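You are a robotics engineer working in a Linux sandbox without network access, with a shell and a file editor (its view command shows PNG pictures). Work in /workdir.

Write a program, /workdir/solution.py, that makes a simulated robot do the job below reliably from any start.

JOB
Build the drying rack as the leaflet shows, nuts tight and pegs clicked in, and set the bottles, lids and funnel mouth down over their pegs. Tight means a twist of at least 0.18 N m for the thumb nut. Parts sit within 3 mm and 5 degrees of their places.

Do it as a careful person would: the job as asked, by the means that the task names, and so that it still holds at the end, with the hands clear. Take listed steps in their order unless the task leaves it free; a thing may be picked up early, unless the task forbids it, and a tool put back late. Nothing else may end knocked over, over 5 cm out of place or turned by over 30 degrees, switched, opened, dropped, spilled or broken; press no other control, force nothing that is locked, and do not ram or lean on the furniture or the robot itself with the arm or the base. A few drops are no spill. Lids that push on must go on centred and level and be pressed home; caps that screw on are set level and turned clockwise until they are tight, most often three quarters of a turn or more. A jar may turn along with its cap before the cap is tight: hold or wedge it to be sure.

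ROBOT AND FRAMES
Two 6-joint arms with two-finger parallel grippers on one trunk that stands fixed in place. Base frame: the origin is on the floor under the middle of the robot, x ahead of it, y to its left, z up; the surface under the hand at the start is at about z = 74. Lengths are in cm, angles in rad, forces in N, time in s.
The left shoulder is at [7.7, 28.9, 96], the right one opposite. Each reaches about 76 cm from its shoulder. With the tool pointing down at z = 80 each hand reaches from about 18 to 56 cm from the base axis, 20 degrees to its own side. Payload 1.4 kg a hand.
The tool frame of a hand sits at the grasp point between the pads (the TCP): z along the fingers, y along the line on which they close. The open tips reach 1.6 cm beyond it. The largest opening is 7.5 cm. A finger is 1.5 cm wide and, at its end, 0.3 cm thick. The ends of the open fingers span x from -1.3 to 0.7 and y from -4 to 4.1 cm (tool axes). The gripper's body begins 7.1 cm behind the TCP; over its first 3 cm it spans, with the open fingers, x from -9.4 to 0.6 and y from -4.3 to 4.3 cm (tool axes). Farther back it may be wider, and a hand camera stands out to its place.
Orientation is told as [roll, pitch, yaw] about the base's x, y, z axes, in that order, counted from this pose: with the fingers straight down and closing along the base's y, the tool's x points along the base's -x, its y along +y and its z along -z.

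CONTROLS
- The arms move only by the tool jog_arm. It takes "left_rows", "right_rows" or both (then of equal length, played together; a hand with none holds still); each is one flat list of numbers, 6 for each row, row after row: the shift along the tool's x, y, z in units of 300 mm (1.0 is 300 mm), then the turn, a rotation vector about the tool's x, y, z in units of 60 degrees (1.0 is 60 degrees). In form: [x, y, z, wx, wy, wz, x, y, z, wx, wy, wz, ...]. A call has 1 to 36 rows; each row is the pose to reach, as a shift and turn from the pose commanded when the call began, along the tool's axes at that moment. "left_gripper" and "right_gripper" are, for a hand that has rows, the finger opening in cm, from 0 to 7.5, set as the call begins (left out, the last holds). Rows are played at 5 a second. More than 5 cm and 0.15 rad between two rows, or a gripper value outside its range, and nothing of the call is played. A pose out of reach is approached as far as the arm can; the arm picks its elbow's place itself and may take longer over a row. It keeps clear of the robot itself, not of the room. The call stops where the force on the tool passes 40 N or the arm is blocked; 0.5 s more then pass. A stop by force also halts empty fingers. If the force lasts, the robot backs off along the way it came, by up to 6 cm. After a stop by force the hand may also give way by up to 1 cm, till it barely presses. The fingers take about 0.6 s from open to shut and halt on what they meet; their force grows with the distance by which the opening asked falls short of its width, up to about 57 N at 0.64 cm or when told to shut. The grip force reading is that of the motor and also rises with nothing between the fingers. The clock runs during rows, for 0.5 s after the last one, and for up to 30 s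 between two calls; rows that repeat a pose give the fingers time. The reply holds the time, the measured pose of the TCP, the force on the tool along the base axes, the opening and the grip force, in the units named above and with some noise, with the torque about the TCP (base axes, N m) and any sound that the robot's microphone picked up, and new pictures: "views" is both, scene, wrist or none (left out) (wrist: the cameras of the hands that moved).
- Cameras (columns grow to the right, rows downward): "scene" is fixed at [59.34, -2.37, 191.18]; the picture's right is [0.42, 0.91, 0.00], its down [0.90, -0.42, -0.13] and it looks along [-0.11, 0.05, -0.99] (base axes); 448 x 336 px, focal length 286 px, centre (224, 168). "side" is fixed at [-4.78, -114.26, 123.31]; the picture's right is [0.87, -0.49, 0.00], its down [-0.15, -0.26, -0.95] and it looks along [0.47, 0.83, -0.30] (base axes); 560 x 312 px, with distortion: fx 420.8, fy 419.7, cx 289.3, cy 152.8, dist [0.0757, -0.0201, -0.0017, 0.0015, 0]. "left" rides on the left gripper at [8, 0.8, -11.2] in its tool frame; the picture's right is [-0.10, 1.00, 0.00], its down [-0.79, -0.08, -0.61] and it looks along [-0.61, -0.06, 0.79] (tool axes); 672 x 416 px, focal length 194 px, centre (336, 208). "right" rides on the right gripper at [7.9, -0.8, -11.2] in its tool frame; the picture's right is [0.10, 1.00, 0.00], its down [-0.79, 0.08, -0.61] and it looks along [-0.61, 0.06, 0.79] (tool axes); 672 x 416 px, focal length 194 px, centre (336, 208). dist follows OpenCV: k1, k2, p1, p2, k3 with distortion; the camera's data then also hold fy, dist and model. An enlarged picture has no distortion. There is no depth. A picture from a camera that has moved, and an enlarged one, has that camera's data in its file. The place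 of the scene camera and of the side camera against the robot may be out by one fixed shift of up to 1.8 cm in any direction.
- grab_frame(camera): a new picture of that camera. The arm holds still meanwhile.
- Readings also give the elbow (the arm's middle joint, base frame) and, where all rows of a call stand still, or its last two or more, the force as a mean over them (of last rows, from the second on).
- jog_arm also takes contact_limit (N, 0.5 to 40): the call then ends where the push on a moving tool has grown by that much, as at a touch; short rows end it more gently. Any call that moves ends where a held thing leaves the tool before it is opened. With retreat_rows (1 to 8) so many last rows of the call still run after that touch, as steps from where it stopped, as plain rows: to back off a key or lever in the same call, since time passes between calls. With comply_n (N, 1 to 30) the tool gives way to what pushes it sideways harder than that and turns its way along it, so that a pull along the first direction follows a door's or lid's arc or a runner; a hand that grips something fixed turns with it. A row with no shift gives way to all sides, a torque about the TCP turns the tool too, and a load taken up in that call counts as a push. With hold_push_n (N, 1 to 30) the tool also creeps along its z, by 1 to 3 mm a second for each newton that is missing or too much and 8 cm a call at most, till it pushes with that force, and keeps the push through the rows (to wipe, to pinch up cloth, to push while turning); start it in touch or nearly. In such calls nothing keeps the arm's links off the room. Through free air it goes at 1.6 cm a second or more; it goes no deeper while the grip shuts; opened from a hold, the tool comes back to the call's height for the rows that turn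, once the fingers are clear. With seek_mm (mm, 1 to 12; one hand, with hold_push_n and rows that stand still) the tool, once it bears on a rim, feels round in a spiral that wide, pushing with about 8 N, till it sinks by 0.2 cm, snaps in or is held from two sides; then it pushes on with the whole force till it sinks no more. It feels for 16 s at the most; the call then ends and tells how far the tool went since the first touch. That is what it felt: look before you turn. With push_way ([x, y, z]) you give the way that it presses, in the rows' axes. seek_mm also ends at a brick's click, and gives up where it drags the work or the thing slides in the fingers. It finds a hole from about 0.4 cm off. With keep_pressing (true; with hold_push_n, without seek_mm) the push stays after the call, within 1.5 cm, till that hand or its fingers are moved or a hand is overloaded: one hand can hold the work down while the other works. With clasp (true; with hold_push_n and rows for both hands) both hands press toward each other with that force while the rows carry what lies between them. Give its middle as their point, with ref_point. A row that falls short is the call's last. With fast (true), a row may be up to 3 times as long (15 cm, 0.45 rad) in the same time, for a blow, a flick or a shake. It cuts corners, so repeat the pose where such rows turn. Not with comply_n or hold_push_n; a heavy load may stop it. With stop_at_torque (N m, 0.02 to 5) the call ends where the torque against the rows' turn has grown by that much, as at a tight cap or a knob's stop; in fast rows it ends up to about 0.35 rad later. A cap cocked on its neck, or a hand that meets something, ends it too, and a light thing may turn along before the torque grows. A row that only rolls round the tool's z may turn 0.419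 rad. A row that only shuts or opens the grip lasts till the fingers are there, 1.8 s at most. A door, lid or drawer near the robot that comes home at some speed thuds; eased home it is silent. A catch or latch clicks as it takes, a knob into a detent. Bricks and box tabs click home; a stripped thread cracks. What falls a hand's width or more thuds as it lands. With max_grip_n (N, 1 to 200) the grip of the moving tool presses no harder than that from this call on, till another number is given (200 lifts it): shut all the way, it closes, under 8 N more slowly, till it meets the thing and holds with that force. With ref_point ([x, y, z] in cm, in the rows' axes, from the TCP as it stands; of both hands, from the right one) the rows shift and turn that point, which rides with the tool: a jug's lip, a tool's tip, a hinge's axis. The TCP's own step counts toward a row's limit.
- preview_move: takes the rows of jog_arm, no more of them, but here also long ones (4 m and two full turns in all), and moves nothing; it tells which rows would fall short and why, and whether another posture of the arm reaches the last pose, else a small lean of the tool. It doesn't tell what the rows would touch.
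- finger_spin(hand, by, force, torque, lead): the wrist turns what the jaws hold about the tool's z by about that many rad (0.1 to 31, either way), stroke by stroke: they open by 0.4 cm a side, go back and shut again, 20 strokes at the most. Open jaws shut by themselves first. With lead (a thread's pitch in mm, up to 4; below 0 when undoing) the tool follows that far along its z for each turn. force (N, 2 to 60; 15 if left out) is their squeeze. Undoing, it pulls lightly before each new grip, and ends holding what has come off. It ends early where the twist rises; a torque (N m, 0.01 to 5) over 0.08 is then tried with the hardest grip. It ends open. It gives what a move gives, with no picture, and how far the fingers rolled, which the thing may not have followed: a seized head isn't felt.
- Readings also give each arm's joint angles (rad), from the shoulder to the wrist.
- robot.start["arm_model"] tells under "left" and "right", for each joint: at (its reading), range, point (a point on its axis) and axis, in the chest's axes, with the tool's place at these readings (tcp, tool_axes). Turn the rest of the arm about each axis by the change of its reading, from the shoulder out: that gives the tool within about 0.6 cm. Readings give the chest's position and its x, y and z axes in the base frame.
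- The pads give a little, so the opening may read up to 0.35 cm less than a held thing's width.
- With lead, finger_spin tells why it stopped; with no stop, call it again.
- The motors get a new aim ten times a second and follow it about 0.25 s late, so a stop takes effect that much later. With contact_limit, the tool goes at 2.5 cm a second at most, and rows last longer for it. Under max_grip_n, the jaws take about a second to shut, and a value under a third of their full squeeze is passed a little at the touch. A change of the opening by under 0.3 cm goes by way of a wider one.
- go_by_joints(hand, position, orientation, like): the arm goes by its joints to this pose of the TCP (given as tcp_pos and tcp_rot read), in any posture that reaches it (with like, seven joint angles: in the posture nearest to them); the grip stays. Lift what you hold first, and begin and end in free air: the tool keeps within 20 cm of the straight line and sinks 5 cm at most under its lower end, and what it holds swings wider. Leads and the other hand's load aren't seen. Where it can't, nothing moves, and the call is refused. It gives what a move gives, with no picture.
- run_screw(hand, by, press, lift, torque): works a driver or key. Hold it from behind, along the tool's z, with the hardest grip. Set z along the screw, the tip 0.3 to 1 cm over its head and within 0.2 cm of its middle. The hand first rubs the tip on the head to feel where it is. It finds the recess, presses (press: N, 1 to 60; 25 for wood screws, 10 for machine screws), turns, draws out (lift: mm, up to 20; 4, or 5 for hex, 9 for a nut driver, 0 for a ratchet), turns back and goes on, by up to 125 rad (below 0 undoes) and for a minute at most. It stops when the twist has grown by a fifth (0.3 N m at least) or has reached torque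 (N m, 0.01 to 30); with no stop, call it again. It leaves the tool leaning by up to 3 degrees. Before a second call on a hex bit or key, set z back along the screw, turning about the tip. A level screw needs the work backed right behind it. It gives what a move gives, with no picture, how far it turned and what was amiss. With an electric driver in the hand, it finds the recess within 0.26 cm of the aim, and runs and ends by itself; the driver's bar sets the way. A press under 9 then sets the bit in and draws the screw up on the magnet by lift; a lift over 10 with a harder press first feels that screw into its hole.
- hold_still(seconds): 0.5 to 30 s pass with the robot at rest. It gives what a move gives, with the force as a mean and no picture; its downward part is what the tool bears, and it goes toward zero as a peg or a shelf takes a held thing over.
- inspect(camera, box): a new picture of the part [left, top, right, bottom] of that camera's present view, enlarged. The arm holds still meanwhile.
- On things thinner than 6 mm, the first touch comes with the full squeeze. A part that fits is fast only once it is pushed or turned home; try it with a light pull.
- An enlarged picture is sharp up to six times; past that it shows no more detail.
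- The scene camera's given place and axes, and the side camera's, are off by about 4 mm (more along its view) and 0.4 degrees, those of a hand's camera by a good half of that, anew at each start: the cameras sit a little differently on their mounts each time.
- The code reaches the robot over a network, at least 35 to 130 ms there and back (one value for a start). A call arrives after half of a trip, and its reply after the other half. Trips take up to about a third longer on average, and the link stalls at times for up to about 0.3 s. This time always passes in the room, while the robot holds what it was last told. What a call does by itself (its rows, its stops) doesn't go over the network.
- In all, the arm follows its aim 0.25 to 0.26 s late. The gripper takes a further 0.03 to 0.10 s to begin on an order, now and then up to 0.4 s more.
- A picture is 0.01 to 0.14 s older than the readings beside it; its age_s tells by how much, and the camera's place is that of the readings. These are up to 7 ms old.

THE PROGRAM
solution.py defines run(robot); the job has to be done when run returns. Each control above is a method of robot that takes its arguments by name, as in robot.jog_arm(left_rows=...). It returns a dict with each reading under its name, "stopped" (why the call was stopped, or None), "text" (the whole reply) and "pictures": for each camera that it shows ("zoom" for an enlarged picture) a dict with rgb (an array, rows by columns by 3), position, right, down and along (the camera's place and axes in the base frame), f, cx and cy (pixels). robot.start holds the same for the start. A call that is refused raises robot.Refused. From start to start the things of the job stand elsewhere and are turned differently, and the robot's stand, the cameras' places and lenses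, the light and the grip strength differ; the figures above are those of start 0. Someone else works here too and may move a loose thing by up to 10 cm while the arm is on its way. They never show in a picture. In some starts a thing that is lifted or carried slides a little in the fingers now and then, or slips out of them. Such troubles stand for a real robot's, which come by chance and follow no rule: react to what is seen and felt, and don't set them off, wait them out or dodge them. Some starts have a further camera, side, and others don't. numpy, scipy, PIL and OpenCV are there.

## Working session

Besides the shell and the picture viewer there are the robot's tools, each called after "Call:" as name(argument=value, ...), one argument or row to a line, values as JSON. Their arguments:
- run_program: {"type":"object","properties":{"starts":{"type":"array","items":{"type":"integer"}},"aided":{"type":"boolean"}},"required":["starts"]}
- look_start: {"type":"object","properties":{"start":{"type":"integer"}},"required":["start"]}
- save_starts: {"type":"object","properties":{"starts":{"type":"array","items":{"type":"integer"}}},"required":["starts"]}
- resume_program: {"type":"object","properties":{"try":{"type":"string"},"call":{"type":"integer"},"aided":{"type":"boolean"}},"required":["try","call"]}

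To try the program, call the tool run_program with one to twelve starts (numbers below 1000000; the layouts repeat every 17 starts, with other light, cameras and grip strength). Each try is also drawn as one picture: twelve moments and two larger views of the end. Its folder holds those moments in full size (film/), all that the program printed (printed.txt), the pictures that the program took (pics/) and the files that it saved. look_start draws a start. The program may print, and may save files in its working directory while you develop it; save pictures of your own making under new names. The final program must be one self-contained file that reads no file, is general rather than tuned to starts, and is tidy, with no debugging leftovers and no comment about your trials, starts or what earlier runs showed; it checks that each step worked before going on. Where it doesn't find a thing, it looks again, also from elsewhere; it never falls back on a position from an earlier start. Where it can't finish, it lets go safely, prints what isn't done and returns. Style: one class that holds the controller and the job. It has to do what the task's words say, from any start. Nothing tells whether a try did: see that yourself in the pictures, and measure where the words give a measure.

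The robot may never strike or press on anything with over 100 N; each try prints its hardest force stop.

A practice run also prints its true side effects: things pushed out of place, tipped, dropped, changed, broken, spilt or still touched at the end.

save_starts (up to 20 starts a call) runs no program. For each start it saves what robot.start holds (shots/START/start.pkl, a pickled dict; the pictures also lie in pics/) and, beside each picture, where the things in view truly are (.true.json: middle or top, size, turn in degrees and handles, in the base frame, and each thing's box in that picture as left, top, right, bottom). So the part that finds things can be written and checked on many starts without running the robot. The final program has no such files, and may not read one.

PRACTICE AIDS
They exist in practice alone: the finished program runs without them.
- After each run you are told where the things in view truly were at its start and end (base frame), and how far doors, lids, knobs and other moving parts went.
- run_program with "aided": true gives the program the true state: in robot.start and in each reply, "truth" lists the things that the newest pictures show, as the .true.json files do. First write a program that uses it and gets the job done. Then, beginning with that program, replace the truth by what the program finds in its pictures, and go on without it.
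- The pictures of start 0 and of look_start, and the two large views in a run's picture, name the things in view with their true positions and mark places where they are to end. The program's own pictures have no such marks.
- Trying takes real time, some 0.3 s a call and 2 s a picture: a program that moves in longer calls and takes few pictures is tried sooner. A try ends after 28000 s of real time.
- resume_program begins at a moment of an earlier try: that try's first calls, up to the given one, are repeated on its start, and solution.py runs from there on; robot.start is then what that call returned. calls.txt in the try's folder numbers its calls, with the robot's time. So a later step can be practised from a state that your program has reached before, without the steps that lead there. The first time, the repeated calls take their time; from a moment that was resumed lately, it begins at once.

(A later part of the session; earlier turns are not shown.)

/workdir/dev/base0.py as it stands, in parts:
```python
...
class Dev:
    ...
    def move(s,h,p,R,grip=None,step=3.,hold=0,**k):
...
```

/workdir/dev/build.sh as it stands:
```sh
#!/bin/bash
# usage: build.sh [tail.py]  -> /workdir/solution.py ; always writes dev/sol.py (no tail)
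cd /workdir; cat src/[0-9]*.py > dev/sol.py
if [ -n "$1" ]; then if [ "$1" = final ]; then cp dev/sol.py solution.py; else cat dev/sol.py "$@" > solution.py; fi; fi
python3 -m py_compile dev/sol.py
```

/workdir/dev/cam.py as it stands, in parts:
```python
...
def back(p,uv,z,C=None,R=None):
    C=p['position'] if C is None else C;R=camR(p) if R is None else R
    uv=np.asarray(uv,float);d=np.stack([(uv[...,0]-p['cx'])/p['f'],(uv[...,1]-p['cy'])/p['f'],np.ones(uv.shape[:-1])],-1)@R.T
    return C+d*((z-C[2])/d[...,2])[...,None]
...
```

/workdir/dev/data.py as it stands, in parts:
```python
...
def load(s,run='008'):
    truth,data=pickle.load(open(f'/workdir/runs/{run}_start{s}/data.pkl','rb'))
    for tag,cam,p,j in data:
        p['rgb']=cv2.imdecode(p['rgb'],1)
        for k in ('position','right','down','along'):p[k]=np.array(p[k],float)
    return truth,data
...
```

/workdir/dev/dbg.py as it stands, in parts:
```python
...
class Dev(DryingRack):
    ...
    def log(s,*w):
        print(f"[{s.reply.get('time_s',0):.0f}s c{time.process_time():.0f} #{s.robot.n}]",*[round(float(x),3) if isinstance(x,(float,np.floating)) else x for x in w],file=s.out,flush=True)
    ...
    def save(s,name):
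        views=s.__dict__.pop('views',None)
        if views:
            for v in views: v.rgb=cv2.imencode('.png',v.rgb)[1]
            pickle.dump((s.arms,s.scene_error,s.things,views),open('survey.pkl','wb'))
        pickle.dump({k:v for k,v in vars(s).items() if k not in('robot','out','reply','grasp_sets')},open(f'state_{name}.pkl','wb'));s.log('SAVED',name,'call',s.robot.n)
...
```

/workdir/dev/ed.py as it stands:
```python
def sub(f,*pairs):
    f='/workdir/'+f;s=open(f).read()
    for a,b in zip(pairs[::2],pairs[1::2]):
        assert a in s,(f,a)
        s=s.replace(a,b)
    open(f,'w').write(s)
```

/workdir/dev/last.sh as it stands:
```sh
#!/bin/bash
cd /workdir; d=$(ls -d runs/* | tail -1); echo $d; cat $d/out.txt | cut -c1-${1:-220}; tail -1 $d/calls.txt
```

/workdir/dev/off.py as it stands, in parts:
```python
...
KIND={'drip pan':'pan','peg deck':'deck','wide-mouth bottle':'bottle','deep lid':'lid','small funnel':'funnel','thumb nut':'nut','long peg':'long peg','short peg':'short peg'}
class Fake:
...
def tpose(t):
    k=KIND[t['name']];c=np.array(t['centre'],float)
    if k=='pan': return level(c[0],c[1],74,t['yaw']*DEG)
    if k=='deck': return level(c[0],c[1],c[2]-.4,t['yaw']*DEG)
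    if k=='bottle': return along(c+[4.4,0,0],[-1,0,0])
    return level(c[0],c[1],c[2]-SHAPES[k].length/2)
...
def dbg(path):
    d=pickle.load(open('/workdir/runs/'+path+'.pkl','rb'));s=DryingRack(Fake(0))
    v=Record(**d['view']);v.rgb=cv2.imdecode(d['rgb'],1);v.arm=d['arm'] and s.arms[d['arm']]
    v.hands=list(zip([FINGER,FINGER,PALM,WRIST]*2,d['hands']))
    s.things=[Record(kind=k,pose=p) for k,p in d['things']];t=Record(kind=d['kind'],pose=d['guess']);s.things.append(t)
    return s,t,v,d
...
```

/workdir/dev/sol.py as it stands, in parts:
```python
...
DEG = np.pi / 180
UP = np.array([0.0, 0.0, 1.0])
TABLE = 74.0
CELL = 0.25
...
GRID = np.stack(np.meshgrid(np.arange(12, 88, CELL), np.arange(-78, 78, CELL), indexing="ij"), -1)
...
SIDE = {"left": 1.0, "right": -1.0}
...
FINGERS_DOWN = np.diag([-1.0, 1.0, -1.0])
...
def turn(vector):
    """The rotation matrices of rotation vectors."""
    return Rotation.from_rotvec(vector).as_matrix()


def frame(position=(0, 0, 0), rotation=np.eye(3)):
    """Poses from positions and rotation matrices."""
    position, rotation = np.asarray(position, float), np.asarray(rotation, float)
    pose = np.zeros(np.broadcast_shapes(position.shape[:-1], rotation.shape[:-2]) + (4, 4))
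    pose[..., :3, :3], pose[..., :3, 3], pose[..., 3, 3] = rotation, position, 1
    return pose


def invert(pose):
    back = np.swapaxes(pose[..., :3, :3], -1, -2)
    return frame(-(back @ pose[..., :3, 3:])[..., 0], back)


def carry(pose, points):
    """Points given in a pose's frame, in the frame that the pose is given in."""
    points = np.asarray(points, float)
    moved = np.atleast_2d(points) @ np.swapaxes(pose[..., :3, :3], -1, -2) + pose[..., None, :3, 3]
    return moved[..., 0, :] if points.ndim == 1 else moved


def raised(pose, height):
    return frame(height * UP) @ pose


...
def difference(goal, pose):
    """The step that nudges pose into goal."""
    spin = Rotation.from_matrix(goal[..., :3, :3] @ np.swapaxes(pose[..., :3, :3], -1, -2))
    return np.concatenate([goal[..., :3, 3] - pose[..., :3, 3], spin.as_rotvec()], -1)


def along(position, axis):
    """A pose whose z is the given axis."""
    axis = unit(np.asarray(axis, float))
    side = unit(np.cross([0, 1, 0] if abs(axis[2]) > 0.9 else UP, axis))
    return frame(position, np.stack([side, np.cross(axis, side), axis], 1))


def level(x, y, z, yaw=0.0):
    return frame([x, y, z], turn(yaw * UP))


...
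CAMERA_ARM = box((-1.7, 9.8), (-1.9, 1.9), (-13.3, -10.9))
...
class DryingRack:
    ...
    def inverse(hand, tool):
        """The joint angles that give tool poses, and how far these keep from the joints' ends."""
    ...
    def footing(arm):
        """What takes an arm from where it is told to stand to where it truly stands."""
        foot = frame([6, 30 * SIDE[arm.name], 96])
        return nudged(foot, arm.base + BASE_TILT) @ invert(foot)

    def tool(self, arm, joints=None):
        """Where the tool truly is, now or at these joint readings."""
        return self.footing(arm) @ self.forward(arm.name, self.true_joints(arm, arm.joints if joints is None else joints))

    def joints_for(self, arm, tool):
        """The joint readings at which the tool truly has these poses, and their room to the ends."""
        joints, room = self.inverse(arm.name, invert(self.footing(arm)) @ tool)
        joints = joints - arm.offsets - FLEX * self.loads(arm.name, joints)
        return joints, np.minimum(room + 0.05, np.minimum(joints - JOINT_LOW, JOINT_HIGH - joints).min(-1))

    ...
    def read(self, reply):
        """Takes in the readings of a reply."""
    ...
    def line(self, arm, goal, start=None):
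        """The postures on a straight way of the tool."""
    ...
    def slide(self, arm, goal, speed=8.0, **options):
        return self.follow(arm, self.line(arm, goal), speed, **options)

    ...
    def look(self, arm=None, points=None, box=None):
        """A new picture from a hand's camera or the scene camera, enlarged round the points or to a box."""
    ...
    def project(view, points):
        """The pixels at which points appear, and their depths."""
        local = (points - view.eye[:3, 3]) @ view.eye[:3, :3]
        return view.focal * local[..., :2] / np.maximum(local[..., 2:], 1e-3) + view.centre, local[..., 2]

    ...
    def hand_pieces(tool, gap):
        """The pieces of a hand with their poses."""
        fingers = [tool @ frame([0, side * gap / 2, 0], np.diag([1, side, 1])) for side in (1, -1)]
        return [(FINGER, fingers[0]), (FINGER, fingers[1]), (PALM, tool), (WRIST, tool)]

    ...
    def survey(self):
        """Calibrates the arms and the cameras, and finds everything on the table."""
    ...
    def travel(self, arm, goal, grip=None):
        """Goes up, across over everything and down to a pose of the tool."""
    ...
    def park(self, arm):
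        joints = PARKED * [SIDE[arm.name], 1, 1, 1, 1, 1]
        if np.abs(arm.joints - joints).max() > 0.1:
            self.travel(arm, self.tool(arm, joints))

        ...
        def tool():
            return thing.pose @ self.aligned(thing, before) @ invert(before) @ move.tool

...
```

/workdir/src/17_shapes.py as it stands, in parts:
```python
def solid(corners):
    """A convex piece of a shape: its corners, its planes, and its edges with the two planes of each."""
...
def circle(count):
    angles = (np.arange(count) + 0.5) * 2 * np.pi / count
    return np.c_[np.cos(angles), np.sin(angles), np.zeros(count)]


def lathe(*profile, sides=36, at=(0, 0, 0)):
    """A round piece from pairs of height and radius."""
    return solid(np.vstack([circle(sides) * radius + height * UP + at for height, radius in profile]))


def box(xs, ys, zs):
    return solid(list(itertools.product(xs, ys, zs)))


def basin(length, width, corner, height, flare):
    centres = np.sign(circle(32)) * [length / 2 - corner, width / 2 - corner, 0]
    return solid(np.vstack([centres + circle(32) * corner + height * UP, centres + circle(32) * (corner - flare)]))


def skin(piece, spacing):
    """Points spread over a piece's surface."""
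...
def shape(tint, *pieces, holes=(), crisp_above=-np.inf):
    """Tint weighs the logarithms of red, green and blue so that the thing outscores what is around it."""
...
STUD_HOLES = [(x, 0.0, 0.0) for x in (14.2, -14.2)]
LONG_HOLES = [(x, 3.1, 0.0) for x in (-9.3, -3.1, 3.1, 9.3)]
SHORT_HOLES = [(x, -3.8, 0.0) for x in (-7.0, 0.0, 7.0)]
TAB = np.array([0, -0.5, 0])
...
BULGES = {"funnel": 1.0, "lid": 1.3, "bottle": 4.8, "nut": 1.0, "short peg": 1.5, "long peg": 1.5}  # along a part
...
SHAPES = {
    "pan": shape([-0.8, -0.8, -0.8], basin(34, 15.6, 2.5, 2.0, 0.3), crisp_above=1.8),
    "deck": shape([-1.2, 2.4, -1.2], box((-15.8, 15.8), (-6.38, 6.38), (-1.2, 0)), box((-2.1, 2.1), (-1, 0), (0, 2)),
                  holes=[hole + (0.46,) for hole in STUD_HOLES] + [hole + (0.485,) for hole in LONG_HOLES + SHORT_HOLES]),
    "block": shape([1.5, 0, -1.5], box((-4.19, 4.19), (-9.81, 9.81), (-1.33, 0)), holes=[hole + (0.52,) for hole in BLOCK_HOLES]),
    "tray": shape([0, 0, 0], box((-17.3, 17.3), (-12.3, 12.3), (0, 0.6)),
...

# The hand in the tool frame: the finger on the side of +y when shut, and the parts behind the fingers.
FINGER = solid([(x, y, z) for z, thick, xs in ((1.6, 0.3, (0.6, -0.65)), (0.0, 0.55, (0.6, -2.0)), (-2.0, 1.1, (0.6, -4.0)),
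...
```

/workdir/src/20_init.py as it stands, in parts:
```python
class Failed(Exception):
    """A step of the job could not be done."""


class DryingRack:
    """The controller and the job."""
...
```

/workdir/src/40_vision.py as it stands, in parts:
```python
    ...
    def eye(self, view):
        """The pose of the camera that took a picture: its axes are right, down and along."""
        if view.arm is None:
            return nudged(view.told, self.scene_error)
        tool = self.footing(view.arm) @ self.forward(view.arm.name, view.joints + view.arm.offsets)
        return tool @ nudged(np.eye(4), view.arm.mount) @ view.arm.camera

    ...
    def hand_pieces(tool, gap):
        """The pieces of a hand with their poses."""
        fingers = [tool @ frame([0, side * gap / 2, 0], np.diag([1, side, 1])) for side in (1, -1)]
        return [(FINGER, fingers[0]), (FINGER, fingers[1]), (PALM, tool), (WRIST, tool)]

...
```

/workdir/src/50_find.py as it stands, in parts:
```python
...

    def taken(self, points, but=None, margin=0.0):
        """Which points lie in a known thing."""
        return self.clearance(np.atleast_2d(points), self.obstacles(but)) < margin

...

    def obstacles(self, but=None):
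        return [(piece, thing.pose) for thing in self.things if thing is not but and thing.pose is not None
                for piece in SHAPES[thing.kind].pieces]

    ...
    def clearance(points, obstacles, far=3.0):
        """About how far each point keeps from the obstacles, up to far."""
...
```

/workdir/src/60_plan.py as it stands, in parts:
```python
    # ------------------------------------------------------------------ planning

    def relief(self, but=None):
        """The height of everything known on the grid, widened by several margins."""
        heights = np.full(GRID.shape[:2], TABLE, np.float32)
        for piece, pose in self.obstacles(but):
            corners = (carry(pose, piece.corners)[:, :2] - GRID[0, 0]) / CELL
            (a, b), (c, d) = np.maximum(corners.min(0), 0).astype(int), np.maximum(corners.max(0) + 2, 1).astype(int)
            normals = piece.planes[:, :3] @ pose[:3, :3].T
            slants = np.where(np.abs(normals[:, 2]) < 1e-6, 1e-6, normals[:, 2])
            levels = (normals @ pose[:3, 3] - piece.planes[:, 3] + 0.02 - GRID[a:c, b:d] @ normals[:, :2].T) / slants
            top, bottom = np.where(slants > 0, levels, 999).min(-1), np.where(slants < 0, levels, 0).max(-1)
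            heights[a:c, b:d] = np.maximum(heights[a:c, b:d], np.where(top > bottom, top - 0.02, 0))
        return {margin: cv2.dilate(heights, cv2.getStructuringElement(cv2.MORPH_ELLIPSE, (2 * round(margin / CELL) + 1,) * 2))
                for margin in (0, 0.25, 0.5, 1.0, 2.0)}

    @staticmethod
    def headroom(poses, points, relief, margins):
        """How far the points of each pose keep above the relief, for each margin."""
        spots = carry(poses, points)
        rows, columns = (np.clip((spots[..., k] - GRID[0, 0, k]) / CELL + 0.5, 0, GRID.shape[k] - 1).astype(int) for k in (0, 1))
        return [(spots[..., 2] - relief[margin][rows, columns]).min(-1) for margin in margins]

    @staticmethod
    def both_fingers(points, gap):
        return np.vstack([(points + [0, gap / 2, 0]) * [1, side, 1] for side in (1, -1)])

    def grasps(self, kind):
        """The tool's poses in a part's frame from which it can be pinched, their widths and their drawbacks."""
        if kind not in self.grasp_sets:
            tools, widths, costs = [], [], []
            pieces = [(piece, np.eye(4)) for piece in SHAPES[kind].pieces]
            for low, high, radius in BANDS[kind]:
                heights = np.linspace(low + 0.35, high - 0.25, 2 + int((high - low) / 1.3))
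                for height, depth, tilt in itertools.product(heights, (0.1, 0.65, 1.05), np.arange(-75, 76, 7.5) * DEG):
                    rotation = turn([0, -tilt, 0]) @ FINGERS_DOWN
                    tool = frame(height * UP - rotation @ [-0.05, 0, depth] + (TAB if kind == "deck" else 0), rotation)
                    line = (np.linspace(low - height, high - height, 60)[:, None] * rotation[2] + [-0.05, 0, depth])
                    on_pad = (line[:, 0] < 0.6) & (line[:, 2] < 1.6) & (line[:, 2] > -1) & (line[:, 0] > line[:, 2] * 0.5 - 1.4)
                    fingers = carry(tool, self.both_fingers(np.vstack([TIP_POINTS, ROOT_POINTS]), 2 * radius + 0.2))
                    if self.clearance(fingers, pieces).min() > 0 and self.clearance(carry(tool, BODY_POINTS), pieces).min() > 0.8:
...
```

View /tmp/m.png

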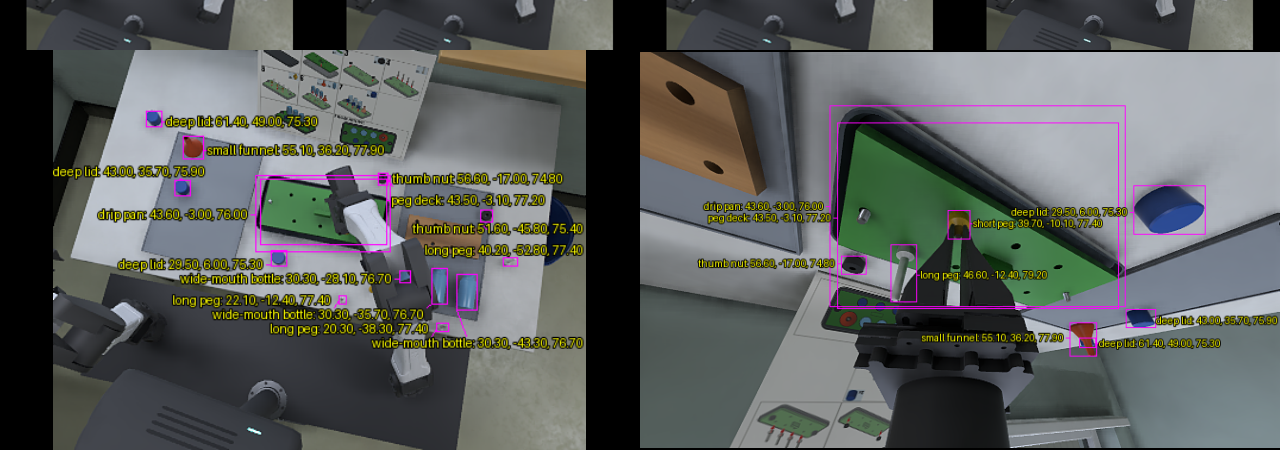

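```bash
cd /workdir; cat > /tmp/a.py <<'E'
import json,glob,numpy as np
for st in range(17):
    T={}
    for f in glob.glob(f'/workdir/shots/{st}/pics/*.true.json'):
        d=json.load(open(f));d=d if isinstance(d,list) else d.get('things',d)
        for t in d: T[(t['name'],tuple(t.get('centre',t.get('top',[0]))))]=t
    out=[];pan=[k[1] for k in T if k[0]=='drip pan'][0];b=[k[1] for k in T if 'bottle' in k[0]]
    for (n,c),t in T.items():
        r=min(np.hypot(c[0]-6,c[1]-s) for s in (30,-30))
        if r>62 or r<19 or c[0]<24: out.append(f"{n.split()[-1] if 'peg' not in n else n[0]+'peg'}({c[0]:.0f},{c[1]:.0f},{c[2]})r{r:.1f}")
    print(st,len(T),'pan',pan[:2],'bx',b[0][0],*out)
E
python3 /tmp/a.py; python3 - <<'E'
from PIL import Image
import glob,os
fs=[f for f in sorted(glob.glob('/workdir/shots/*/pics/000_side.png'))];print(fs)
E
```

```text
0 16 pan (53.6, 7.0) bx 40.3 funnel(65,57,77.3)r64.9 nut(66,13,74.8)r62.2 nut(70,-30,74.8)r64.0 lpeg(74,-37,77.4)r68.5
1 16 pan (48.6, -3.0) bx 35.3 nut(74,-46,74.8)r69.6 speg(72,-38,75.6)r66.3
2 16 pan (48.6, 7.0) bx 35.3
3 16 pan (53.6, 12.0) bx 38.9 lid(64,61,75.3)r65.6 funnel(65,52,77.9)r62.8 nut(70,-21,74.8)r64.1 lpeg(68,-2,77.4)r68.0
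4 16 pan (38.6, -3.0) bx 25.3 funnel(23,37,77.9)r18.5 lpeg(18,-19,77.4)r16.7
5 16 pan (38.6, 2.0) bx 25.3 lid(21,43,75.9)r19.8 lpeg(20,-48,77.4)r22.2
6 16 pan (53.6, 7.0) bx 40.3 funnel(76,36,77.3)r69.8 nut(70,-20,75.0)r64.3 nut(74,-37,74.8)r68.5
7 16 pan (43.6, 2.0) bx 30.3
8 16 pan (53.6, 2.0) bx 40.3 nut(67,-12,74.8)r63.9
9 16 pan (53.6, 7.0) bx 40.3 lpeg(66,6,77.4)r64.9
10 16 pan (53.6, 7.0) bx 40.3 lid(74,30,75.3)r68.4 lpeg(70,-16,77.4)r65.7
11 16 pan (38.6, -8.0) bx 25.3 lid(21,30,75.9)r15.2 lpeg(22,-56,77.4)r30.4 lpeg(18,-16,77.4)r18.3
12 16 pan (43.6, 2.0) bx 30.3 lid(23,8,75.3)r28.2
13 16 pan (43.6, -3.0) bx 30.3 lpeg(22,-12,77.4)r23.9 lpeg(20,-38,77.4)r16.5
14 16 pan (43.6, -3.0) bx 30.3 funnel(70,24,77.3)r63.9
15 16 pan (43.6, 7.0) bx 30.3 lid(23,20,75.3)r20.0 funnel(72,39,77.3)r66.9 nut(72,-24,74.8)r66.7 lpeg(21,-34,77.4)r15.9 lpeg(23,-11,77.4)r25.6 lpeg(20,-20,77.4)r17.4 speg(21,-26,75.6)r15.8
16 16 pan (43.6, 7.0) bx 30.3 lid(20,40,75.3)r17.9 funnel(64,53,77.3)r62.0 lpeg(24,4,77.4)r31.7
['/workdir/shots/0/pics/000_side.png', '/workdir/shots/1/pics/000_side.png', '/workdir/shots/10/pics/000_side.png', '/workdir/shots/11/pics/000_side.png', '/workdir/shots/12/pics/000_side.png', '/workdir/shots/13/pics/000_side.png', '/workdir/shots/14/pics/000_side.png', '/workdir/shots/15/pics/000_side.png', '/workdir/shots/16/pics/000_side.png', '/workdir/shots/2/pics/000_side.png', '/workdir/shots/3/pics/000_side.png', '/workdir/shots/4/pics/000_side.png', '/workdir/shots/5/pics/000_side.png', '/workdir/shots/6/pics/000_side.png', '/workdir/shots/7/pics/000_side.png', '/workdir/shots/8/pics/000_side.png', '/workdir/shots/9/pics/000_side.png']
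```

```bash
cd /workdir; python3 - <<'E'
import json,glob
for st in (2,7,9):
    T={}
    for f in glob.glob(f'/workdir/shots/{st}/pics/*.true.json'):
        d=json.load(open(f));d=d if isinstance(d,list) else d.get('things',d)
        for t in d: T[(t['name'],tuple(t.get('centre',t.get('top',[0]))))]=t
    print(st,[(k[0][-6:],k[1][:2]) for k in T if k[1][1]>15])
E
```

```text
2 [('g deck', (46.1, 35.2)), ('ep lid', (58.4, 57.6)), ('ep lid', (59.5, 48.5)), ('ep lid', (39.6, 55.8)), ('funnel', (51.6, 48.6))]
7 [('g deck', (38.4, 29.0)), ('ep lid', (48.6, 40.0)), ('ep lid', (32.9, 50.5)), ('ep lid', (36.1, 44.2)), ('funnel', (42.2, 52.3))]
9 [('g deck', (51.1, 35.2)), ('ep lid', (30.8, 38.0)), ('ep lid', (35.8, 45.8)), ('ep lid', (52.7, 50.0)), ('funnel', (65.3, 47.8))]
```

Call:
look_start(
  start=9,
)

```text
time_s: 0.0
left_tcp_pos: [29.55, 15.37, 102.7]
left_tcp_rot: [-0.009, 0.002, -0.002]
left_ft_force: [-0.6, 1.0, 0.3]
left_moment: [-0.02, 0.03, -0.01]
left_finger_gap: 7.5
left_grip_force: 0.0
left_joint angles: [0.478, 0.18, 0.0, 1.443, 1.517, 1.562, 0.476]
left_elbow: [11.9, 26.9, 122.0]
right_tcp_pos: [30.52, -13.26, 101.62]
right_tcp_rot: [0.01, -0.002, 0.005]
right_ft_force: [-0.9, 0.4, -0.2]
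right_moment: [0.04, -0.01, 0.0]
right_finger_gap: 7.5
right_grip_force: 0.0
right_joint angles: [0.522, 0.244, 0.0, 1.407, 1.485, 1.562, 0.517]
right_elbow: [13.3, -25.79, 121.6]
chest position: [0.0, 0.01, 96.0]
chest axes: [[1.0, 0.0, 0.0], [0.0, 1.0, 0.0], [0.0, 0.0, 1.0]]
pictures: runs/031_start9/pics/000_scene.png, runs/031_start9/pics/000_right.png, runs/031_start9/pics/000_left.png, runs/031_start9/pics/000_side.png
```

```bash
cd /workdir; cat > dev/t_b.py <<'E'
D=[1,1,1,57,57,57]
def steps(s):
    s.survey();s.save('survey');L,R=s.arms.values()
    s.travel(R,frame([38,-16,108],turn(85*DEG*UP)@turn([0,-50*DEG,0])@FINGERS_DOWN),7.5)
    for yaw,g in ((0,7.5),(-90,7.5),(-90,1)):
        s.travel(L,frame([40,14,96],turn(yaw*DEG*UP)@FINGERS_DOWN),g)
        v=s.look(R,carry(s.tool(L),list(itertools.product((-12,12),(-6,6),(-22,3)))));v.arm=None
        pickle.dump((v,s.tool(L),L.gap),open(f'hand{yaw}_{g}.pkl','wb'))
    s.park(R)
    for tilt in (55,62):
        T=lambda z:frame([65,50,z],turn(19*DEG*UP)@turn([0,-tilt*DEG,0])@FINGERS_DOWN)
        s.travel(L,T(83),2)
        for z in np.arange(81,74.4,-.5):
            s.slide(L,T(z),learn=0);m=difference(s.tool(L),T(z))
            s.log(tilt,z,m*D,L.force)
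            if m[2]>.7: break
        s.slide(L,T(84))
E
dev/build.sh dev/dbg.py dev/t_b.py
```

```text
(no output)
```

Call:
run_program(
  starts=[7],
)

```text
start 7: the program ran to its end; ended at 139 s after 103 calls; force stops 0; side effects: none; picture: runs/032_start7/film.png
truly, at the start (base frame, cm): drip pan middle [43.6, 2.0, 76.0], turned -90.0 degrees; peg deck middle [38.4, 29.0, 76.2], turned 0.0 degrees; wide-mouth bottle middle [30.3, -23.1, 76.7], turned 90.0 degrees; deep lid middle [48.6, 40.0, 75.9], turned -97.0 degrees; wide-mouth bottle middle [30.3, -30.7, 76.7], turned 90.0 degrees; deep lid middle [32.9, 50.5, 75.3], turned -177.0 degrees; wide-mouth bottle middle [30.3, -38.3, 76.7], turned 90.0 degrees; deep lid middle [36.1, 44.2, 75.9], turned -179.0 degrees; small funnel middle [42.2, 52.3, 77.3], turned 98.0 degrees; thumb nut middle [52.2, -31.3, 75.4], turned 92.0 degrees; thumb nut middle [36.3, -47.9, 74.8], turned -149.0 degrees; long peg middle [37.7, -25.9, 78.0], turned 22.0 degrees; long peg middle [28.2, -48.4, 77.4], turned 13.0 degrees; long peg middle [45.3, -47.0, 77.4], turned 127.0 degrees; long peg middle [43.3, -41.5, 78.0], turned 38.0 degrees; short peg middle [59.5, -42.3, 75.6], turned -124.0 degrees
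truly, at the end (base frame, cm): drip pan middle [43.6, 2.0, 76.0], turned -90.0 degrees; peg deck middle [38.4, 29.0, 76.2], turned 0.0 degrees; wide-mouth bottle middle [30.3, -23.1, 76.7], turned 90.0 degrees; deep lid middle [48.6, 40.0, 75.9], turned -97.0 degrees; wide-mouth bottle middle [30.3, -30.7, 76.7], turned 90.0 degrees; deep lid middle [32.9, 50.5, 75.3], turned -177.0 degrees; wide-mouth bottle middle [30.3, -38.3, 76.7], turned 90.0 degrees; deep lid middle [36.1, 44.2, 75.9], turned -179.0 degrees; small funnel middle [42.2, 52.3, 77.3], turned 98.0 degrees; thumb nut middle [52.2, -31.3, 75.4], turned 92.0 degrees; thumb nut middle [36.3, -47.9, 74.8], turned -149.0 degrees; long peg middle [37.7, -25.9, 78.0], turned 22.0 degrees; long peg middle [28.2, -48.4, 77.4], turned 13.0 degrees; long peg middle [45.3, -47.0, 77.4], turned 127.0 degrees; long peg middle [43.3, -41.5, 78.0], turned 38.0 degrees; short peg middle [59.5, -42.3, 75.6], turned -124.0 degrees
```

```bash
cd /workdir; dev/last.sh | sed -n '/SAVED/,$p'; cat > /tmp/a.py <<'E'
from off import *
import glob
s=DryingRack(Fake(0));ims=[]
for f in sorted(glob.glob('/workdir/runs/032_start7/hand*.pkl')):
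    v,T,g=pickle.load(open(f,'rb'));im=(255*(v.rgb/255.)**.6).astype(np.uint8)
    for p,pose in s.hand_pieces(T,g)+[(CAMERA_ARM,T)]:
        u=s.project(v,carry(pose,p.edges.reshape(-1,3)))[0].reshape(-1,2,2)
        for a,b in u: cv2.line(im,tuple(np.rint(a*16-8).astype(int)),tuple(np.rint(b*16-8).astype(int)),(255,0,255),1,cv2.LINE_AA,4)
    ims.append(im)
cv2.imwrite('/tmp/m.png',cv2.resize(np.hstack([i[:,110:560] for i in ims]),None,fx=1.15,fy=1.15,interpolation=cv2.INTER_CUBIC)[...,::-1])
E
dev/py /tmp/a.py
```

```text
[69s c20 #69] SAVED survey call 69
[69s c20 #69] travel right 1 2.0
[92s c20 #70] travel left 1 2.0
[96s c20 #72] travel left 1 2.0
[101s c20 #74] travel left 1 2.0
[103s c20 #76] travel right 1 2.0
[109s c20 #77] travel left 1 2.0
[115s c20 #79] 55 81.0 [ 0.04 -0.09  0.07 -0.03  0.14 -0.06] [-0.6 -0.5  2.7]
[116s c20 #80] 55 80.5 [-0.01 -0.13 -0.17 -0.19  0.32 -0.02] [-2.6 -1.4  3.3]
[117s c20 #81] 55 80.0 [ 0.02 -0.1  -0.08 -0.03  0.01  0.  ] [1.2 0.6 2.8]
[118s c20 #82] 55 79.5 [-0.04 -0.13 -0.26 -0.14  0.15 -0.09] [-1.  -0.4  1.5]
[119s c20 #83] 55 79.0 [ 0.17  0.02 -0.1  -0.03  0.25  0.11] [-9.4 -4.2  2.6]
[120s c20 #84] 55 78.5 [ 0.07  0.04  0.2  -0.16 -0.14 -0.11] [4.5 1.  0.7]
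[120s c20 #85] 55 78.0 [-0.13  0.05 -0.14 -0.13  0.39  0.01] [-3.8 -1.3  3.8]
[121s c20 #86] 55 77.5 [-0.13 -0.04 -0.37 -0.23  0.47  0.06] [-1.3  0.8  3.6]
[122s c20 #87] 55 77.0 [-0.11 -0.03 -0.27 -0.1   0.27  0.03] [-2.2 -0.3  1.6]
[123s c20 #88] 55 76.5 [-0.07 -0.03 -0.19 -0.09  0.22  0.01] [-4.9 -0.6  2. ]
[124s c20 #89] 55 76.0 [-0.02  0.   -0.03  0.03 -0.1   0.05] [-6.3 -2.1  3.6]
[124s c20 #90] 55 75.5 [-0.   -0.03  0.31 -0.02 -0.   -0.09] [-6.7 -1.1  6.5]
[125s c20 #91] 55 75.0 [ 0.03  0.03  0.82  0.08 -0.03  0.05] [-8.5 -2.9  6.4]
[128s c20 #92] travel left 1 2.0
[131s c20 #94] 62 81.0 [-0.11 -0.06 -0.06 -0.08  0.13 -0.05] [ 1.  -0.9  2. ]
[131s c20 #95] 62 80.5 [-0.04  0.05 -0.14  0.04  0.22  0.09] [-9.3 -3.1  2.8]
[132s c21 #96] 62 80.0 [-0.11 -0.03 -0.03 -0.15 -0.01 -0.08] [0.6 0.2 2. ]
[133s c21 #97] 62 79.5 [-0.11  0.07 -0.08  0.11  0.06  0.11] [-0.7 -0.5  1.3]
[134s c21 #98] 62 79.0 [-0.06 -0.07 -0.12 -0.21 -0.03 -0.15] [-4.5 -1.8  1.7]
[134s c21 #99] 62 78.5 [-0.07 -0.06 -0.03  0.06 -0.08  0.14] [-3.8 -1.6  2.2]
[135s c21 #100] 62 78.0 [-0.09 -0.13 -0.14  0.03  0.21 -0.36] [-4.9 -1.9  1.6]
[136s c21 #101] 62 77.5 [-0.09  0.    0.25  0.06 -0.08  0.16] [-9.7 -2.7  7.1]
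[137s c21 #102] 62 77.0 [-0.03  0.    0.7  -0.04  0.13 -0.11] [-8.4 -4.2  6.2]
[139s c21 #103] END
103 139.2 s jog_arm
```

View /tmp/m.png

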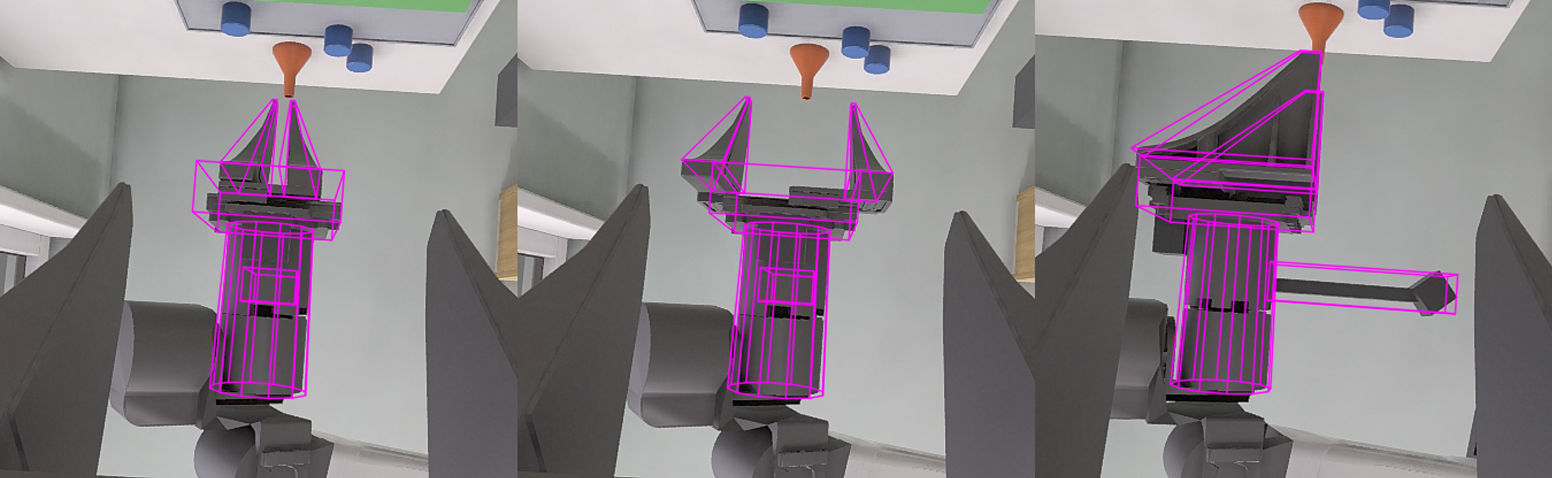

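```bash
cd /workdir; cp -r src /tmp/src_bak_$(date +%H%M); python3 - <<'E'
import sys;sys.path.insert(0,'dev')
from ed import sub
s=open('src/17_shapes.py').read()
a=s.index('# The hand in the tool frame');b=s.index('class Failed')
s=s[:a]+'''# The hand in the tool frame. The finger on the side of +y is told by its z, its thickness and the x of its back.
FINGER_PROFILE = ((1.6, 0.26, -0.62), (0.9, 0.39, -1.2), (0, 0.55, -1.97), (-1, 0.8, -2.85), (-2.2, 1.2, -4.2),
                  (-3.5, 1.7, -6.2), (-4.6, 2.2, -8.6), (-5.4, 2.4, -9.6), (-7, 2.4, -9.6))
TIP_POINTS, ROOT_POINTS = (np.array([(x, y, z) for z, thick, back in rows for y in (0, thick)
                                     for x in np.linspace(0.52, back, 2 + int(-back / spacing))])
                           for rows, spacing in ((FINGER_PROFILE[:4], 0.75), (FINGER_PROFILE[4:], 1.9)))
FINGER = [solid(TIP_POINTS), solid(np.vstack([TIP_POINTS[TIP_POINTS[:, 2] == -1], ROOT_POINTS]))]
PALM = box((-9.6, 0.6), (-4.3, 4.3), (-8.3, -7))
WRIST = lathe((-19, 3.2), (-8.3, 2.9), sides=12, at=(-4.4, 0, 0))
CAMERA_POINTS = [(x, y, z) for x, z in ((9.8, -12.1), (8.8, -10.9), (8.6, -13.2), (7.4, -11.7), (5.5, -11.6), (3.5, -11.6), (1, -11.6))
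                 for y in (-1.9, 0, 1.9)]
BODY_POINTS = np.vstack([skin(PALM, 2.2), skin(WRIST, 3.2), CAMERA_POINTS])

# Where a part may be pinched: from and to which height, and its radius there; and by which spots of the pads.
BANDS = {"deck": [(0.1, 2.0, 0.5)], "nut": [(0.5, 1.6, 1.37)], "long peg": [(2.3, 6.4, 0.43), (1.0, 1.9, 0.95)],
         "short peg": [(2.2, 3.05, 0.42), (1.0, 1.9, 0.95)], "bottle": [(2.2, 8.6, 2.12)], "funnel": [(3.9, 6.5, 0.57)],
         "lid": [(0.0, 2.5, 1.77)]}
PAD_SPOTS = ((-0.25, 0, 0.2), (-0.1, 0, 0.7), (-0.05, 0, 1.1), (0.2, 0, 1.3), (-0.3, 0, 1.3))
TILTS = np.r_[np.arange(-165, -60, 15), np.arange(-60, 45, 7.5), 45, 49, 52, 55, 60, 67.5, np.arange(75, 181, 15)] * DEG
COVERS = {"bottle": 5.75, "funnel": 5.75, "lid": 2.3}  # the parts that go over pegs, and how high those stand


class Mishap(Exception):
    """Something went otherwise than planned; the step may be tried again."""


class Failed(Exception):
    """A step of the job could not be done."""
'''
s=s.replace('basin(34, 15.6, 2.5, 2.0, 0.3), crisp_above=1.8)','basin(34, 15.6, 2.5, 2.0, 0.3),\n                 *[lathe((1.9, 0.4), (4.0, 0.38), sides=12, at=hole) for hole in STUD_HOLES], crisp_above=1.8)')
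open('src/17_shapes.py','w').write(s)
sub('src/40_vision.py','return [(FINGER, fingers[0]), (FINGER, fingers[1]), (PALM, tool), (WRIST, tool)]','return list(itertools.product(FINGER, fingers)) + [(PALM, tool), (WRIST, tool)]')
sub('dev/off.py','[FINGER,FINGER,PALM,WRIST]*2',"([FINGER[0]]*2+[FINGER[1]]*2+[PALM,WRIST])*2")
sub('src/50_find.py','''    def obstacles(self, but=None):
        return [(piece, thing.pose) for thing in self.things if thing is not but and thing.pose is not None
''','''    def obstacles(self, but=()):
        return [(piece, thing.pose) for thing in self.things if all(thing is not one for one in but)
''','def taken(self, points, but=None, margin=0.0):','def taken(self, points, but=(), margin=0.0):')
open('src/60_plan.py','w').write('''
    # ------------------------------------------------------------------ planning

    def relief(self, thing=None, *places):
        """The height of everything else on the grid, widened by several margins.

        A peg that the thing covers, or is to cover at one of the places, is left out with it.
        """
        but = [thing]
        if thing is not None and thing.kind in COVERS:
            but += [peg for peg in self.things for pose in (thing.pose,) + places
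                    if "peg" in peg.kind and np.linalg.norm(peg.pose[:2, 3] - pose[:2, 3]) < 1.2]
        heights = np.full(GRID.shape[:2], TABLE, np.float32)
        for piece, pose in self.obstacles(but):
            corners = (carry(pose, piece.corners)[:, :2] - GRID[0, 0]) / CELL
            (a, b), (c, d) = np.maximum(corners.min(0), 0).astype(int), np.maximum(corners.max(0) + 2, 1).astype(int)
            normals = piece.planes[:, :3] @ pose[:3, :3].T
            slants = np.where(np.abs(normals[:, 2]) < 1e-6, 1e-6, normals[:, 2])
            levels = (normals @ pose[:3, 3] - piece.planes[:, 3] + 0.02 - GRID[a:c, b:d] @ normals[:, :2].T) / slants
            top, bottom = np.where(slants > 0, levels, 999).min(-1), np.where(slants < 0, levels, 0).max(-1)
            heights[a:c, b:d] = np.maximum(heights[a:c, b:d], np.where(top > bottom, top - 0.02, 0))
        return {margin: cv2.dilate(heights, cv2.getStructuringElement(cv2.MORPH_ELLIPSE, (2 * round(margin / CELL) + 1,) * 2))
                for margin in (0, 0.25, 0.5, 1.0, 2.0)}

    @staticmethod
    def headroom(poses, points, relief, margins):
        """How far the points of each pose keep above the relief, for each margin."""
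        spots = carry(poses, points)
        rows, columns = (np.clip((spots[..., k] - GRID[0, 0, k]) / CELL + 0.5, 0, GRID.shape[k] - 1).astype(int) for k in (0, 1))
        return [(spots[..., 2] - relief[margin][rows, columns]).min(-1) for margin in margins]

    def floor(self, point, relief):
        """The height of what is under a point."""
        return point[2] - self.headroom(frame(point), np.zeros((1, 3)), relief, (0,))[0]

    @staticmethod
    def both_fingers(points, gap):
        return np.vstack([(points + [0, gap / 2, 0]) * [1, side, 1] for side in (1, -1)])

    def grasps(self, kind):
        """The tool's poses in a part's frame from which it can be pinched, with their tilts, widths and drawbacks."""
        if kind not in self.grasp_sets:
            found, pieces = [], [(piece, np.eye(4)) for piece in SHAPES[kind].pieces]
            for low, high, radius in BANDS[kind]:
                heights = np.linspace(low + 0.35, high - 0.3, 2 + int((high - low) / 1.4))
                fingers = self.both_fingers(np.vstack([TIP_POINTS, ROOT_POINTS]), 2 * radius + 0.1)
                for height, spot, tilt in itertools.product(heights, PAD_SPOTS[:3 if high - low > 2.4 else 5], TILTS):
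                    rotation = turn([0, -tilt, 0]) @ FINGERS_DOWN
                    tool = frame(height * UP - rotation @ spot + (TAB if kind == "deck" else 0), rotation)
                    line = np.linspace(low - height, high - height, 60)[:, None] * rotation[2] + spot
                    on_pad = (line[:, 0] < 0.52) & (line[:, 2] < 1.6) & (line[:, 2] > -1) & (line[:, 0] > line[:, 2] * 0.6 - 1.55)
                    contact = on_pad.mean() * (high - low)
                    if (contact > 0.45 and self.clearance(carry(tool, fingers), pieces).min() > 0
                            and self.clearance(carry(tool, BODY_POINTS), pieces).min() > 1.2):
                        drawback = (1.5 * max(0, 1.4 - contact) + 0.4 * min(abs(tilt - 0.3), 1.3) ** 2 + 0.3 * spot[2] ** 2
                                    + 0.1 * abs(height - BULGES.get(kind, 1.0)))
                        found.append((tool, tilt, 2 * radius, drawback))
            self.grasp_sets[kind] = Record(**dict(zip(("tools", "tilts", "widths", "costs"), map(np.array, zip(*found)))))
        return self.grasp_sets[kind]

    def strain(self, arm, tools, widths, relief, play, rise, slack=0.0):
        """How awkward and how tight each pose is for the hand, open by play beyond these widths.

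        The hand must also be able to rise from it. Slack eases the limits past which a pose is ruled out.
        """
        costs = np.full(len(tools), np.inf)
        picked = np.flatnonzero((np.abs(tools[:, 2, 1]) < 0.3 + slack) & (tools[:, 2, 2] < -0.2 + slack))
        picked = picked[self.inverse(arm.name, invert(self.footing(arm)) @ tools[picked])[1] > -0.05]
        if not len(picked):
            return costs
        joints, room = self.joints_for(arm, tools[picked])
        room = np.minimum(room, self.joints_for(arm, raised(tools[picked], rise))[1] + 0.015)
        costs[picked] = np.where(room > 0.035 - 0.1 * slack, 6 * np.maximum(0.2 - room, 0) + 0.15 * joints[:, 5] ** 2
                                 + 0.4 * joints[:, 4] ** 2 + 1.5 * np.abs(tools[picked, 2, 1]), np.inf)
        for width in np.unique(widths):
            picked = np.flatnonzero(np.isfinite(costs) & (widths == width))
            tips = np.vstack([self.both_fingers(TIP_POINTS, width + extra) for extra in (0, play)])
            least, near, far = self.headroom(tools[picked], tips, relief, (0.25, 0.5, 1.0))
            costs[picked] += np.where(least > 0.12 - slack, 3 * np.maximum(0.5 - least, 0) + 0.7 * (near < 0) + 0.4 * (far < 0), np.inf)
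            picked = picked[np.isfinite(costs[picked])]
            least, = self.headroom(tools[picked], self.both_fingers(ROOT_POINTS, width + play), relief, (0.5,))
            near, far = self.headroom(tools[picked], BODY_POINTS, relief, (1.0, 2.0))
            costs[picked] += np.where(np.minimum(least, near) > 0.3 - slack, 0.6 * (far < 1.2) + np.maximum(1 - near, 0), np.inf)
        return costs

    def stances(self, arm, kind, pose, tools, widths, relief, play, count=24, slack=0.0):
        """The tool's poses, for each grasp and each spin about the axis of a part at pose, and their strains."""
        spins = (np.arange(count) - count // 2) * 2 * np.pi / count
        if kind == "deck":
            spins = np.zeros(1)
        else:
            pose = along(pose[:3, 3], pose[:3, 2])
            if pose[2, 2] > 0.9:
                spins += np.arctan2(pose[1, 3] - 30 * SIDE[arm.name], pose[0, 3] - 6)
        poses = pose @ frame(rotation=turn(spins[:, None] * UP)) @ tools[:, None]
        costs = self.strain(arm, poses.reshape(-1, 4, 4), np.repeat(widths, len(spins)), relief, play,
                            7.5 if SHAPES[kind].length > 6 else 4.5, slack)
        return poses, costs.reshape(poses.shape[:2])

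    def resting_places(self, kind, relief, lying):
        """Free, flat places where a part may be put down on its way, upright or lying."""
        form, heights, pan = SHAPES[kind], relief[0], self.pan.pose[:2, 3]
        flat, room = (cv2.distanceTransform(free.astype(np.uint8), cv2.DIST_L2, 5)[::4, ::4] * CELL
                      for free in (relief[0.25] - heights < 0.12, heights < TABLE + 1.0))
        spots = np.dstack([GRID, heights])[::4, ::4]
        away = np.abs(spots[..., :2] - pan - [-4, 0])
        fits = ((flat > (np.hypot(form.length / 2, form.radius) if lying else form.radius) + 0.8) & (room > form.radius + 1.5)
                & (away[..., 0] < 17) & (away[..., 1] < 44) & (spots[..., 0] > 21))
        chosen = []
        for spot in spots[fits][np.argsort(0.04 * away[fits][:, 1] - np.minimum(room[fits], form.radius + 6))]:
            if len(chosen) < (10 if lying else 20) and all(np.linalg.norm(spot - other) > (9 if lying else 6.5) for other in chosen):
                chosen.append(spot)
        if lying:
            return [along(spot + form.radius * UP - form.length / 2 * axis, axis)
                    for spot in chosen for axis in circle(8) @ turn(np.pi / 8 * UP)]
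        return [level(*spot) for spot in chosen]

    def plan(self, thing, goal, effort):
        """The first move on a part's best way to its goal.

        With an effort of 1 the way may lead over places where the part stands, with 2 also where it lies.
        """
        relief, grasps, arms = self.relief(thing, goal), self.grasps(thing.kind), list(self.arms.values())

        def strains(pose, play, picked=slice(None)):
            costs = np.full((2, len(grasps.tools)), np.inf)
            for row, arm in zip(costs, arms):
                row[picked] = self.stances(arm, thing.kind, pose, grasps.tools[picked], grasps.widths[picked], relief, play)[1].min(1)
            return costs

        wide, narrow = strains(thing.pose, 2.2), strains(thing.pose, 1.0) + 1.0
        first, places, costs = np.minimum(wide, narrow) + grasps.costs, [goal], [strains(goal, 1.0)]
        if effort and np.isfinite(first).any():
            picked = np.unique([np.argmin(np.where(grasps.tilts == tilt, row, np.inf))
                                for row in (grasps.costs, *first, *(costs[0] + grasps.costs)) for tilt in TILTS])
            places += [pose for lying in range(effort) for pose in self.resting_places(thing.kind, relief, lying)]
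            costs += [strains(pose, 2.2, picked) + (pose[2, 2] < 0.9) * 0.7 for pose in places[1:]]
        costs, rest = np.array(costs), np.r_[0, np.full(len(places) - 1, np.inf)]
        for _ in range(3):
            rest[1:] = (costs[1:] + grasps.costs + (costs + rest[:, None, None]).min(0)).min((1, 2), initial=np.inf) + 1.5
        totals = first + costs + rest[:, None, None]
        place, hand, index = np.unravel_index(totals.argmin(), totals.shape)
        play = 2.2 if wide[hand, index] <= narrow[hand, index] else 1.0
        poses, spins = self.stances(arms[hand], thing.kind, thing.pose, grasps.tools[[index]], grasps.widths[[index]], relief, play)
        return Record(thing=thing, arm=arms[hand], cost=totals.min(), width=grasps.widths[index], play=play,
                      grasp=invert(thing.pose) @ poses[0, spins.argmin()], place=places[place] if place else None)

    def choose(self, things, goal):
        """The best first move of any of these parts toward a goal."""
        moves = [Record(thing=thing, cost=np.inf) for thing in things]
        for effort, enough in ((0, 5.0), (1, 10.0), (2, np.inf)):
            for index in np.argsort([move.cost for move in moves], kind="stable"):
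                moves[index] = self.plan(things[index], goal, effort if things[index].kind != "deck" else 0)
                if effort and moves[index].cost < 0.7 * enough:
                    break
            best = min(moves, key=lambda move: move.cost)
            if best.cost < enough:
                return best
        return None
''')
E
dev/build.sh; cat > /tmp/p.py <<'E'
from off import *
import glob,json
def world(st):
    T={}
    for f in glob.glob(f'/workdir/shots/{st}/pics/*.true.json'):
        d=json.load(open(f));d=d if isinstance(d,list) else d.get('things',d)
        for t in d: T[(t['name'],tuple(t['centre']))]=t
    s=DryingRack(Fake(st));T=list(T.values());pan=[t for t in T if t['name']=='drip pan'][0];s.pan=Record(kind='pan',pose=tpose(pan),state='placed');s.things.append(s.pan)
    px,py=pan['centre'][:2];b=[t['centre'] for t in T if 'bottle' in t['name']];by=np.mean(b,0)[1]
    s.things+=[Record(kind='tray',pose=level(px-2.5,py+32.5,74),state='fixed'),Record(kind='tray',pose=level(b[0][0]+10.9,by,74),state='fixed'),Record(kind='block',pose=level(b[0][0]+13.5,by,75.95),state='fixed'),Record(kind='leaflet',pose=level(px+19,py,74),state='fixed')]
    for t in T:
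        if t is pan: continue
        k=KIND[t['name']];p=tpose(t)
        if 'peg' in k and t['size'][2]<2.9+(k=='long peg')*2:
            p=along(np.array(t['centre'])-SHAPES[k].length/2*np.array([np.cos(t['yaw']*DEG),np.sin(t['yaw']*DEG),0]),[np.cos(t['yaw']*DEG),np.sin(t['yaw']*DEG),0]);p[2,3]=max(p[2,3],74.95)
        s.things.append(Record(kind=k,pose=p,state='loose'))
    for a in s.arms.values(): a.base[4]=.8*DEG
    return s
def job(s,verbose=True):
    seat=raised(s.pan.pose,2.8);out=[]
    L=[('deck',(0,0,0))]+[('nut',h) for h in STUD_HOLES[::-1]]+[('long peg',np.array(h)-UP) for h in LONG_HOLES]+[('short peg',np.array(h)-UP) for h in SHORT_HOLES]+[('funnel',LONG_HOLES[3])]+[('bottle',h) for h in LONG_HOLES[:3]]+[('lid',h) for h in SHORT_HOLES[::-1]]
    for k,h in L:
        goal=seat@frame(h);txt=k[0]+k[-1]+':'
        for leg in range(5):
            C=[t for t in s.things if t.kind==k and t.state=='loose']
            if not C: s.things.append(Record(kind=k,pose=goal,state='placed'));txt='';break
            m=s.choose(C,goal)
            if m is None: txt+=f'INF{[t.pose[:2,3].round().tolist() for t in C]}';C[0].pose=goal;C[0].state='placed';break
            tilt=np.degrees(np.arccos(-m.grasp[2,2]));txt+=f'{m.arm.name[0].upper()}{tilt:.0f}({m.cost:.1f})'
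            if m.place is None: m.thing.pose=goal;m.thing.state='placed';break
            m.thing.pose=m.place;txt+='>' if m.place[2,2]>.9 else '~'
        out.append(txt)
    return ' '.join(out)
if __name__=='__main__':
  G={}
  for st in map(int,sys.argv[1:]):
    s=world(st);s.grasp_sets=G;t=time.process_time();print(st,job(s),f'{time.process_time()-t:.0f}s',flush=True)
  print({k:len(g.tools) for k,g in G.items()})
E
cp /tmp/p.py dev/plans.py; (dev/py plans.py 0 1 2 3 4 5 6 7 8 > /tmp/o1 2>&1 & dev/py plans.py 9 10 11 12 13 14 15 16 > /tmp/o2 2>&1; wait); cat /tmp/o1 /tmp/o2
```

```text
Traceback (most recent call last):
  File "/workdir/dev/plans.py", line 37, in <module>
    s=world(st);s.grasp_sets=G;t=time.process_time();print(st,job(s),f'{time.process_time()-t:.0f}s',flush=True)
                                                              ~~~^^^
  File "/workdir/dev/plans.py", line 27, in job
    m=s.choose(C,goal)
      ^^^^^^^^
AttributeError: 'DryingRack' object has no attribute 'choose'
Traceback (most recent call last):
  File "/workdir/dev/plans.py", line 37, in <module>
    s=world(st);s.grasp_sets=G;t=time.process_time();print(st,job(s),f'{time.process_time()-t:.0f}s',flush=True)
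                                                              ~~~^^^
  File "/workdir/dev/plans.py", line 27, in job
    m=s.choose(C,goal)
      ^^^^^^^^
AttributeError: 'DryingRack' object has no attribute 'choose'Traceback (most recent call last):
  File "<stdin>", line 4, in <module>
ValueError: substring not found
```

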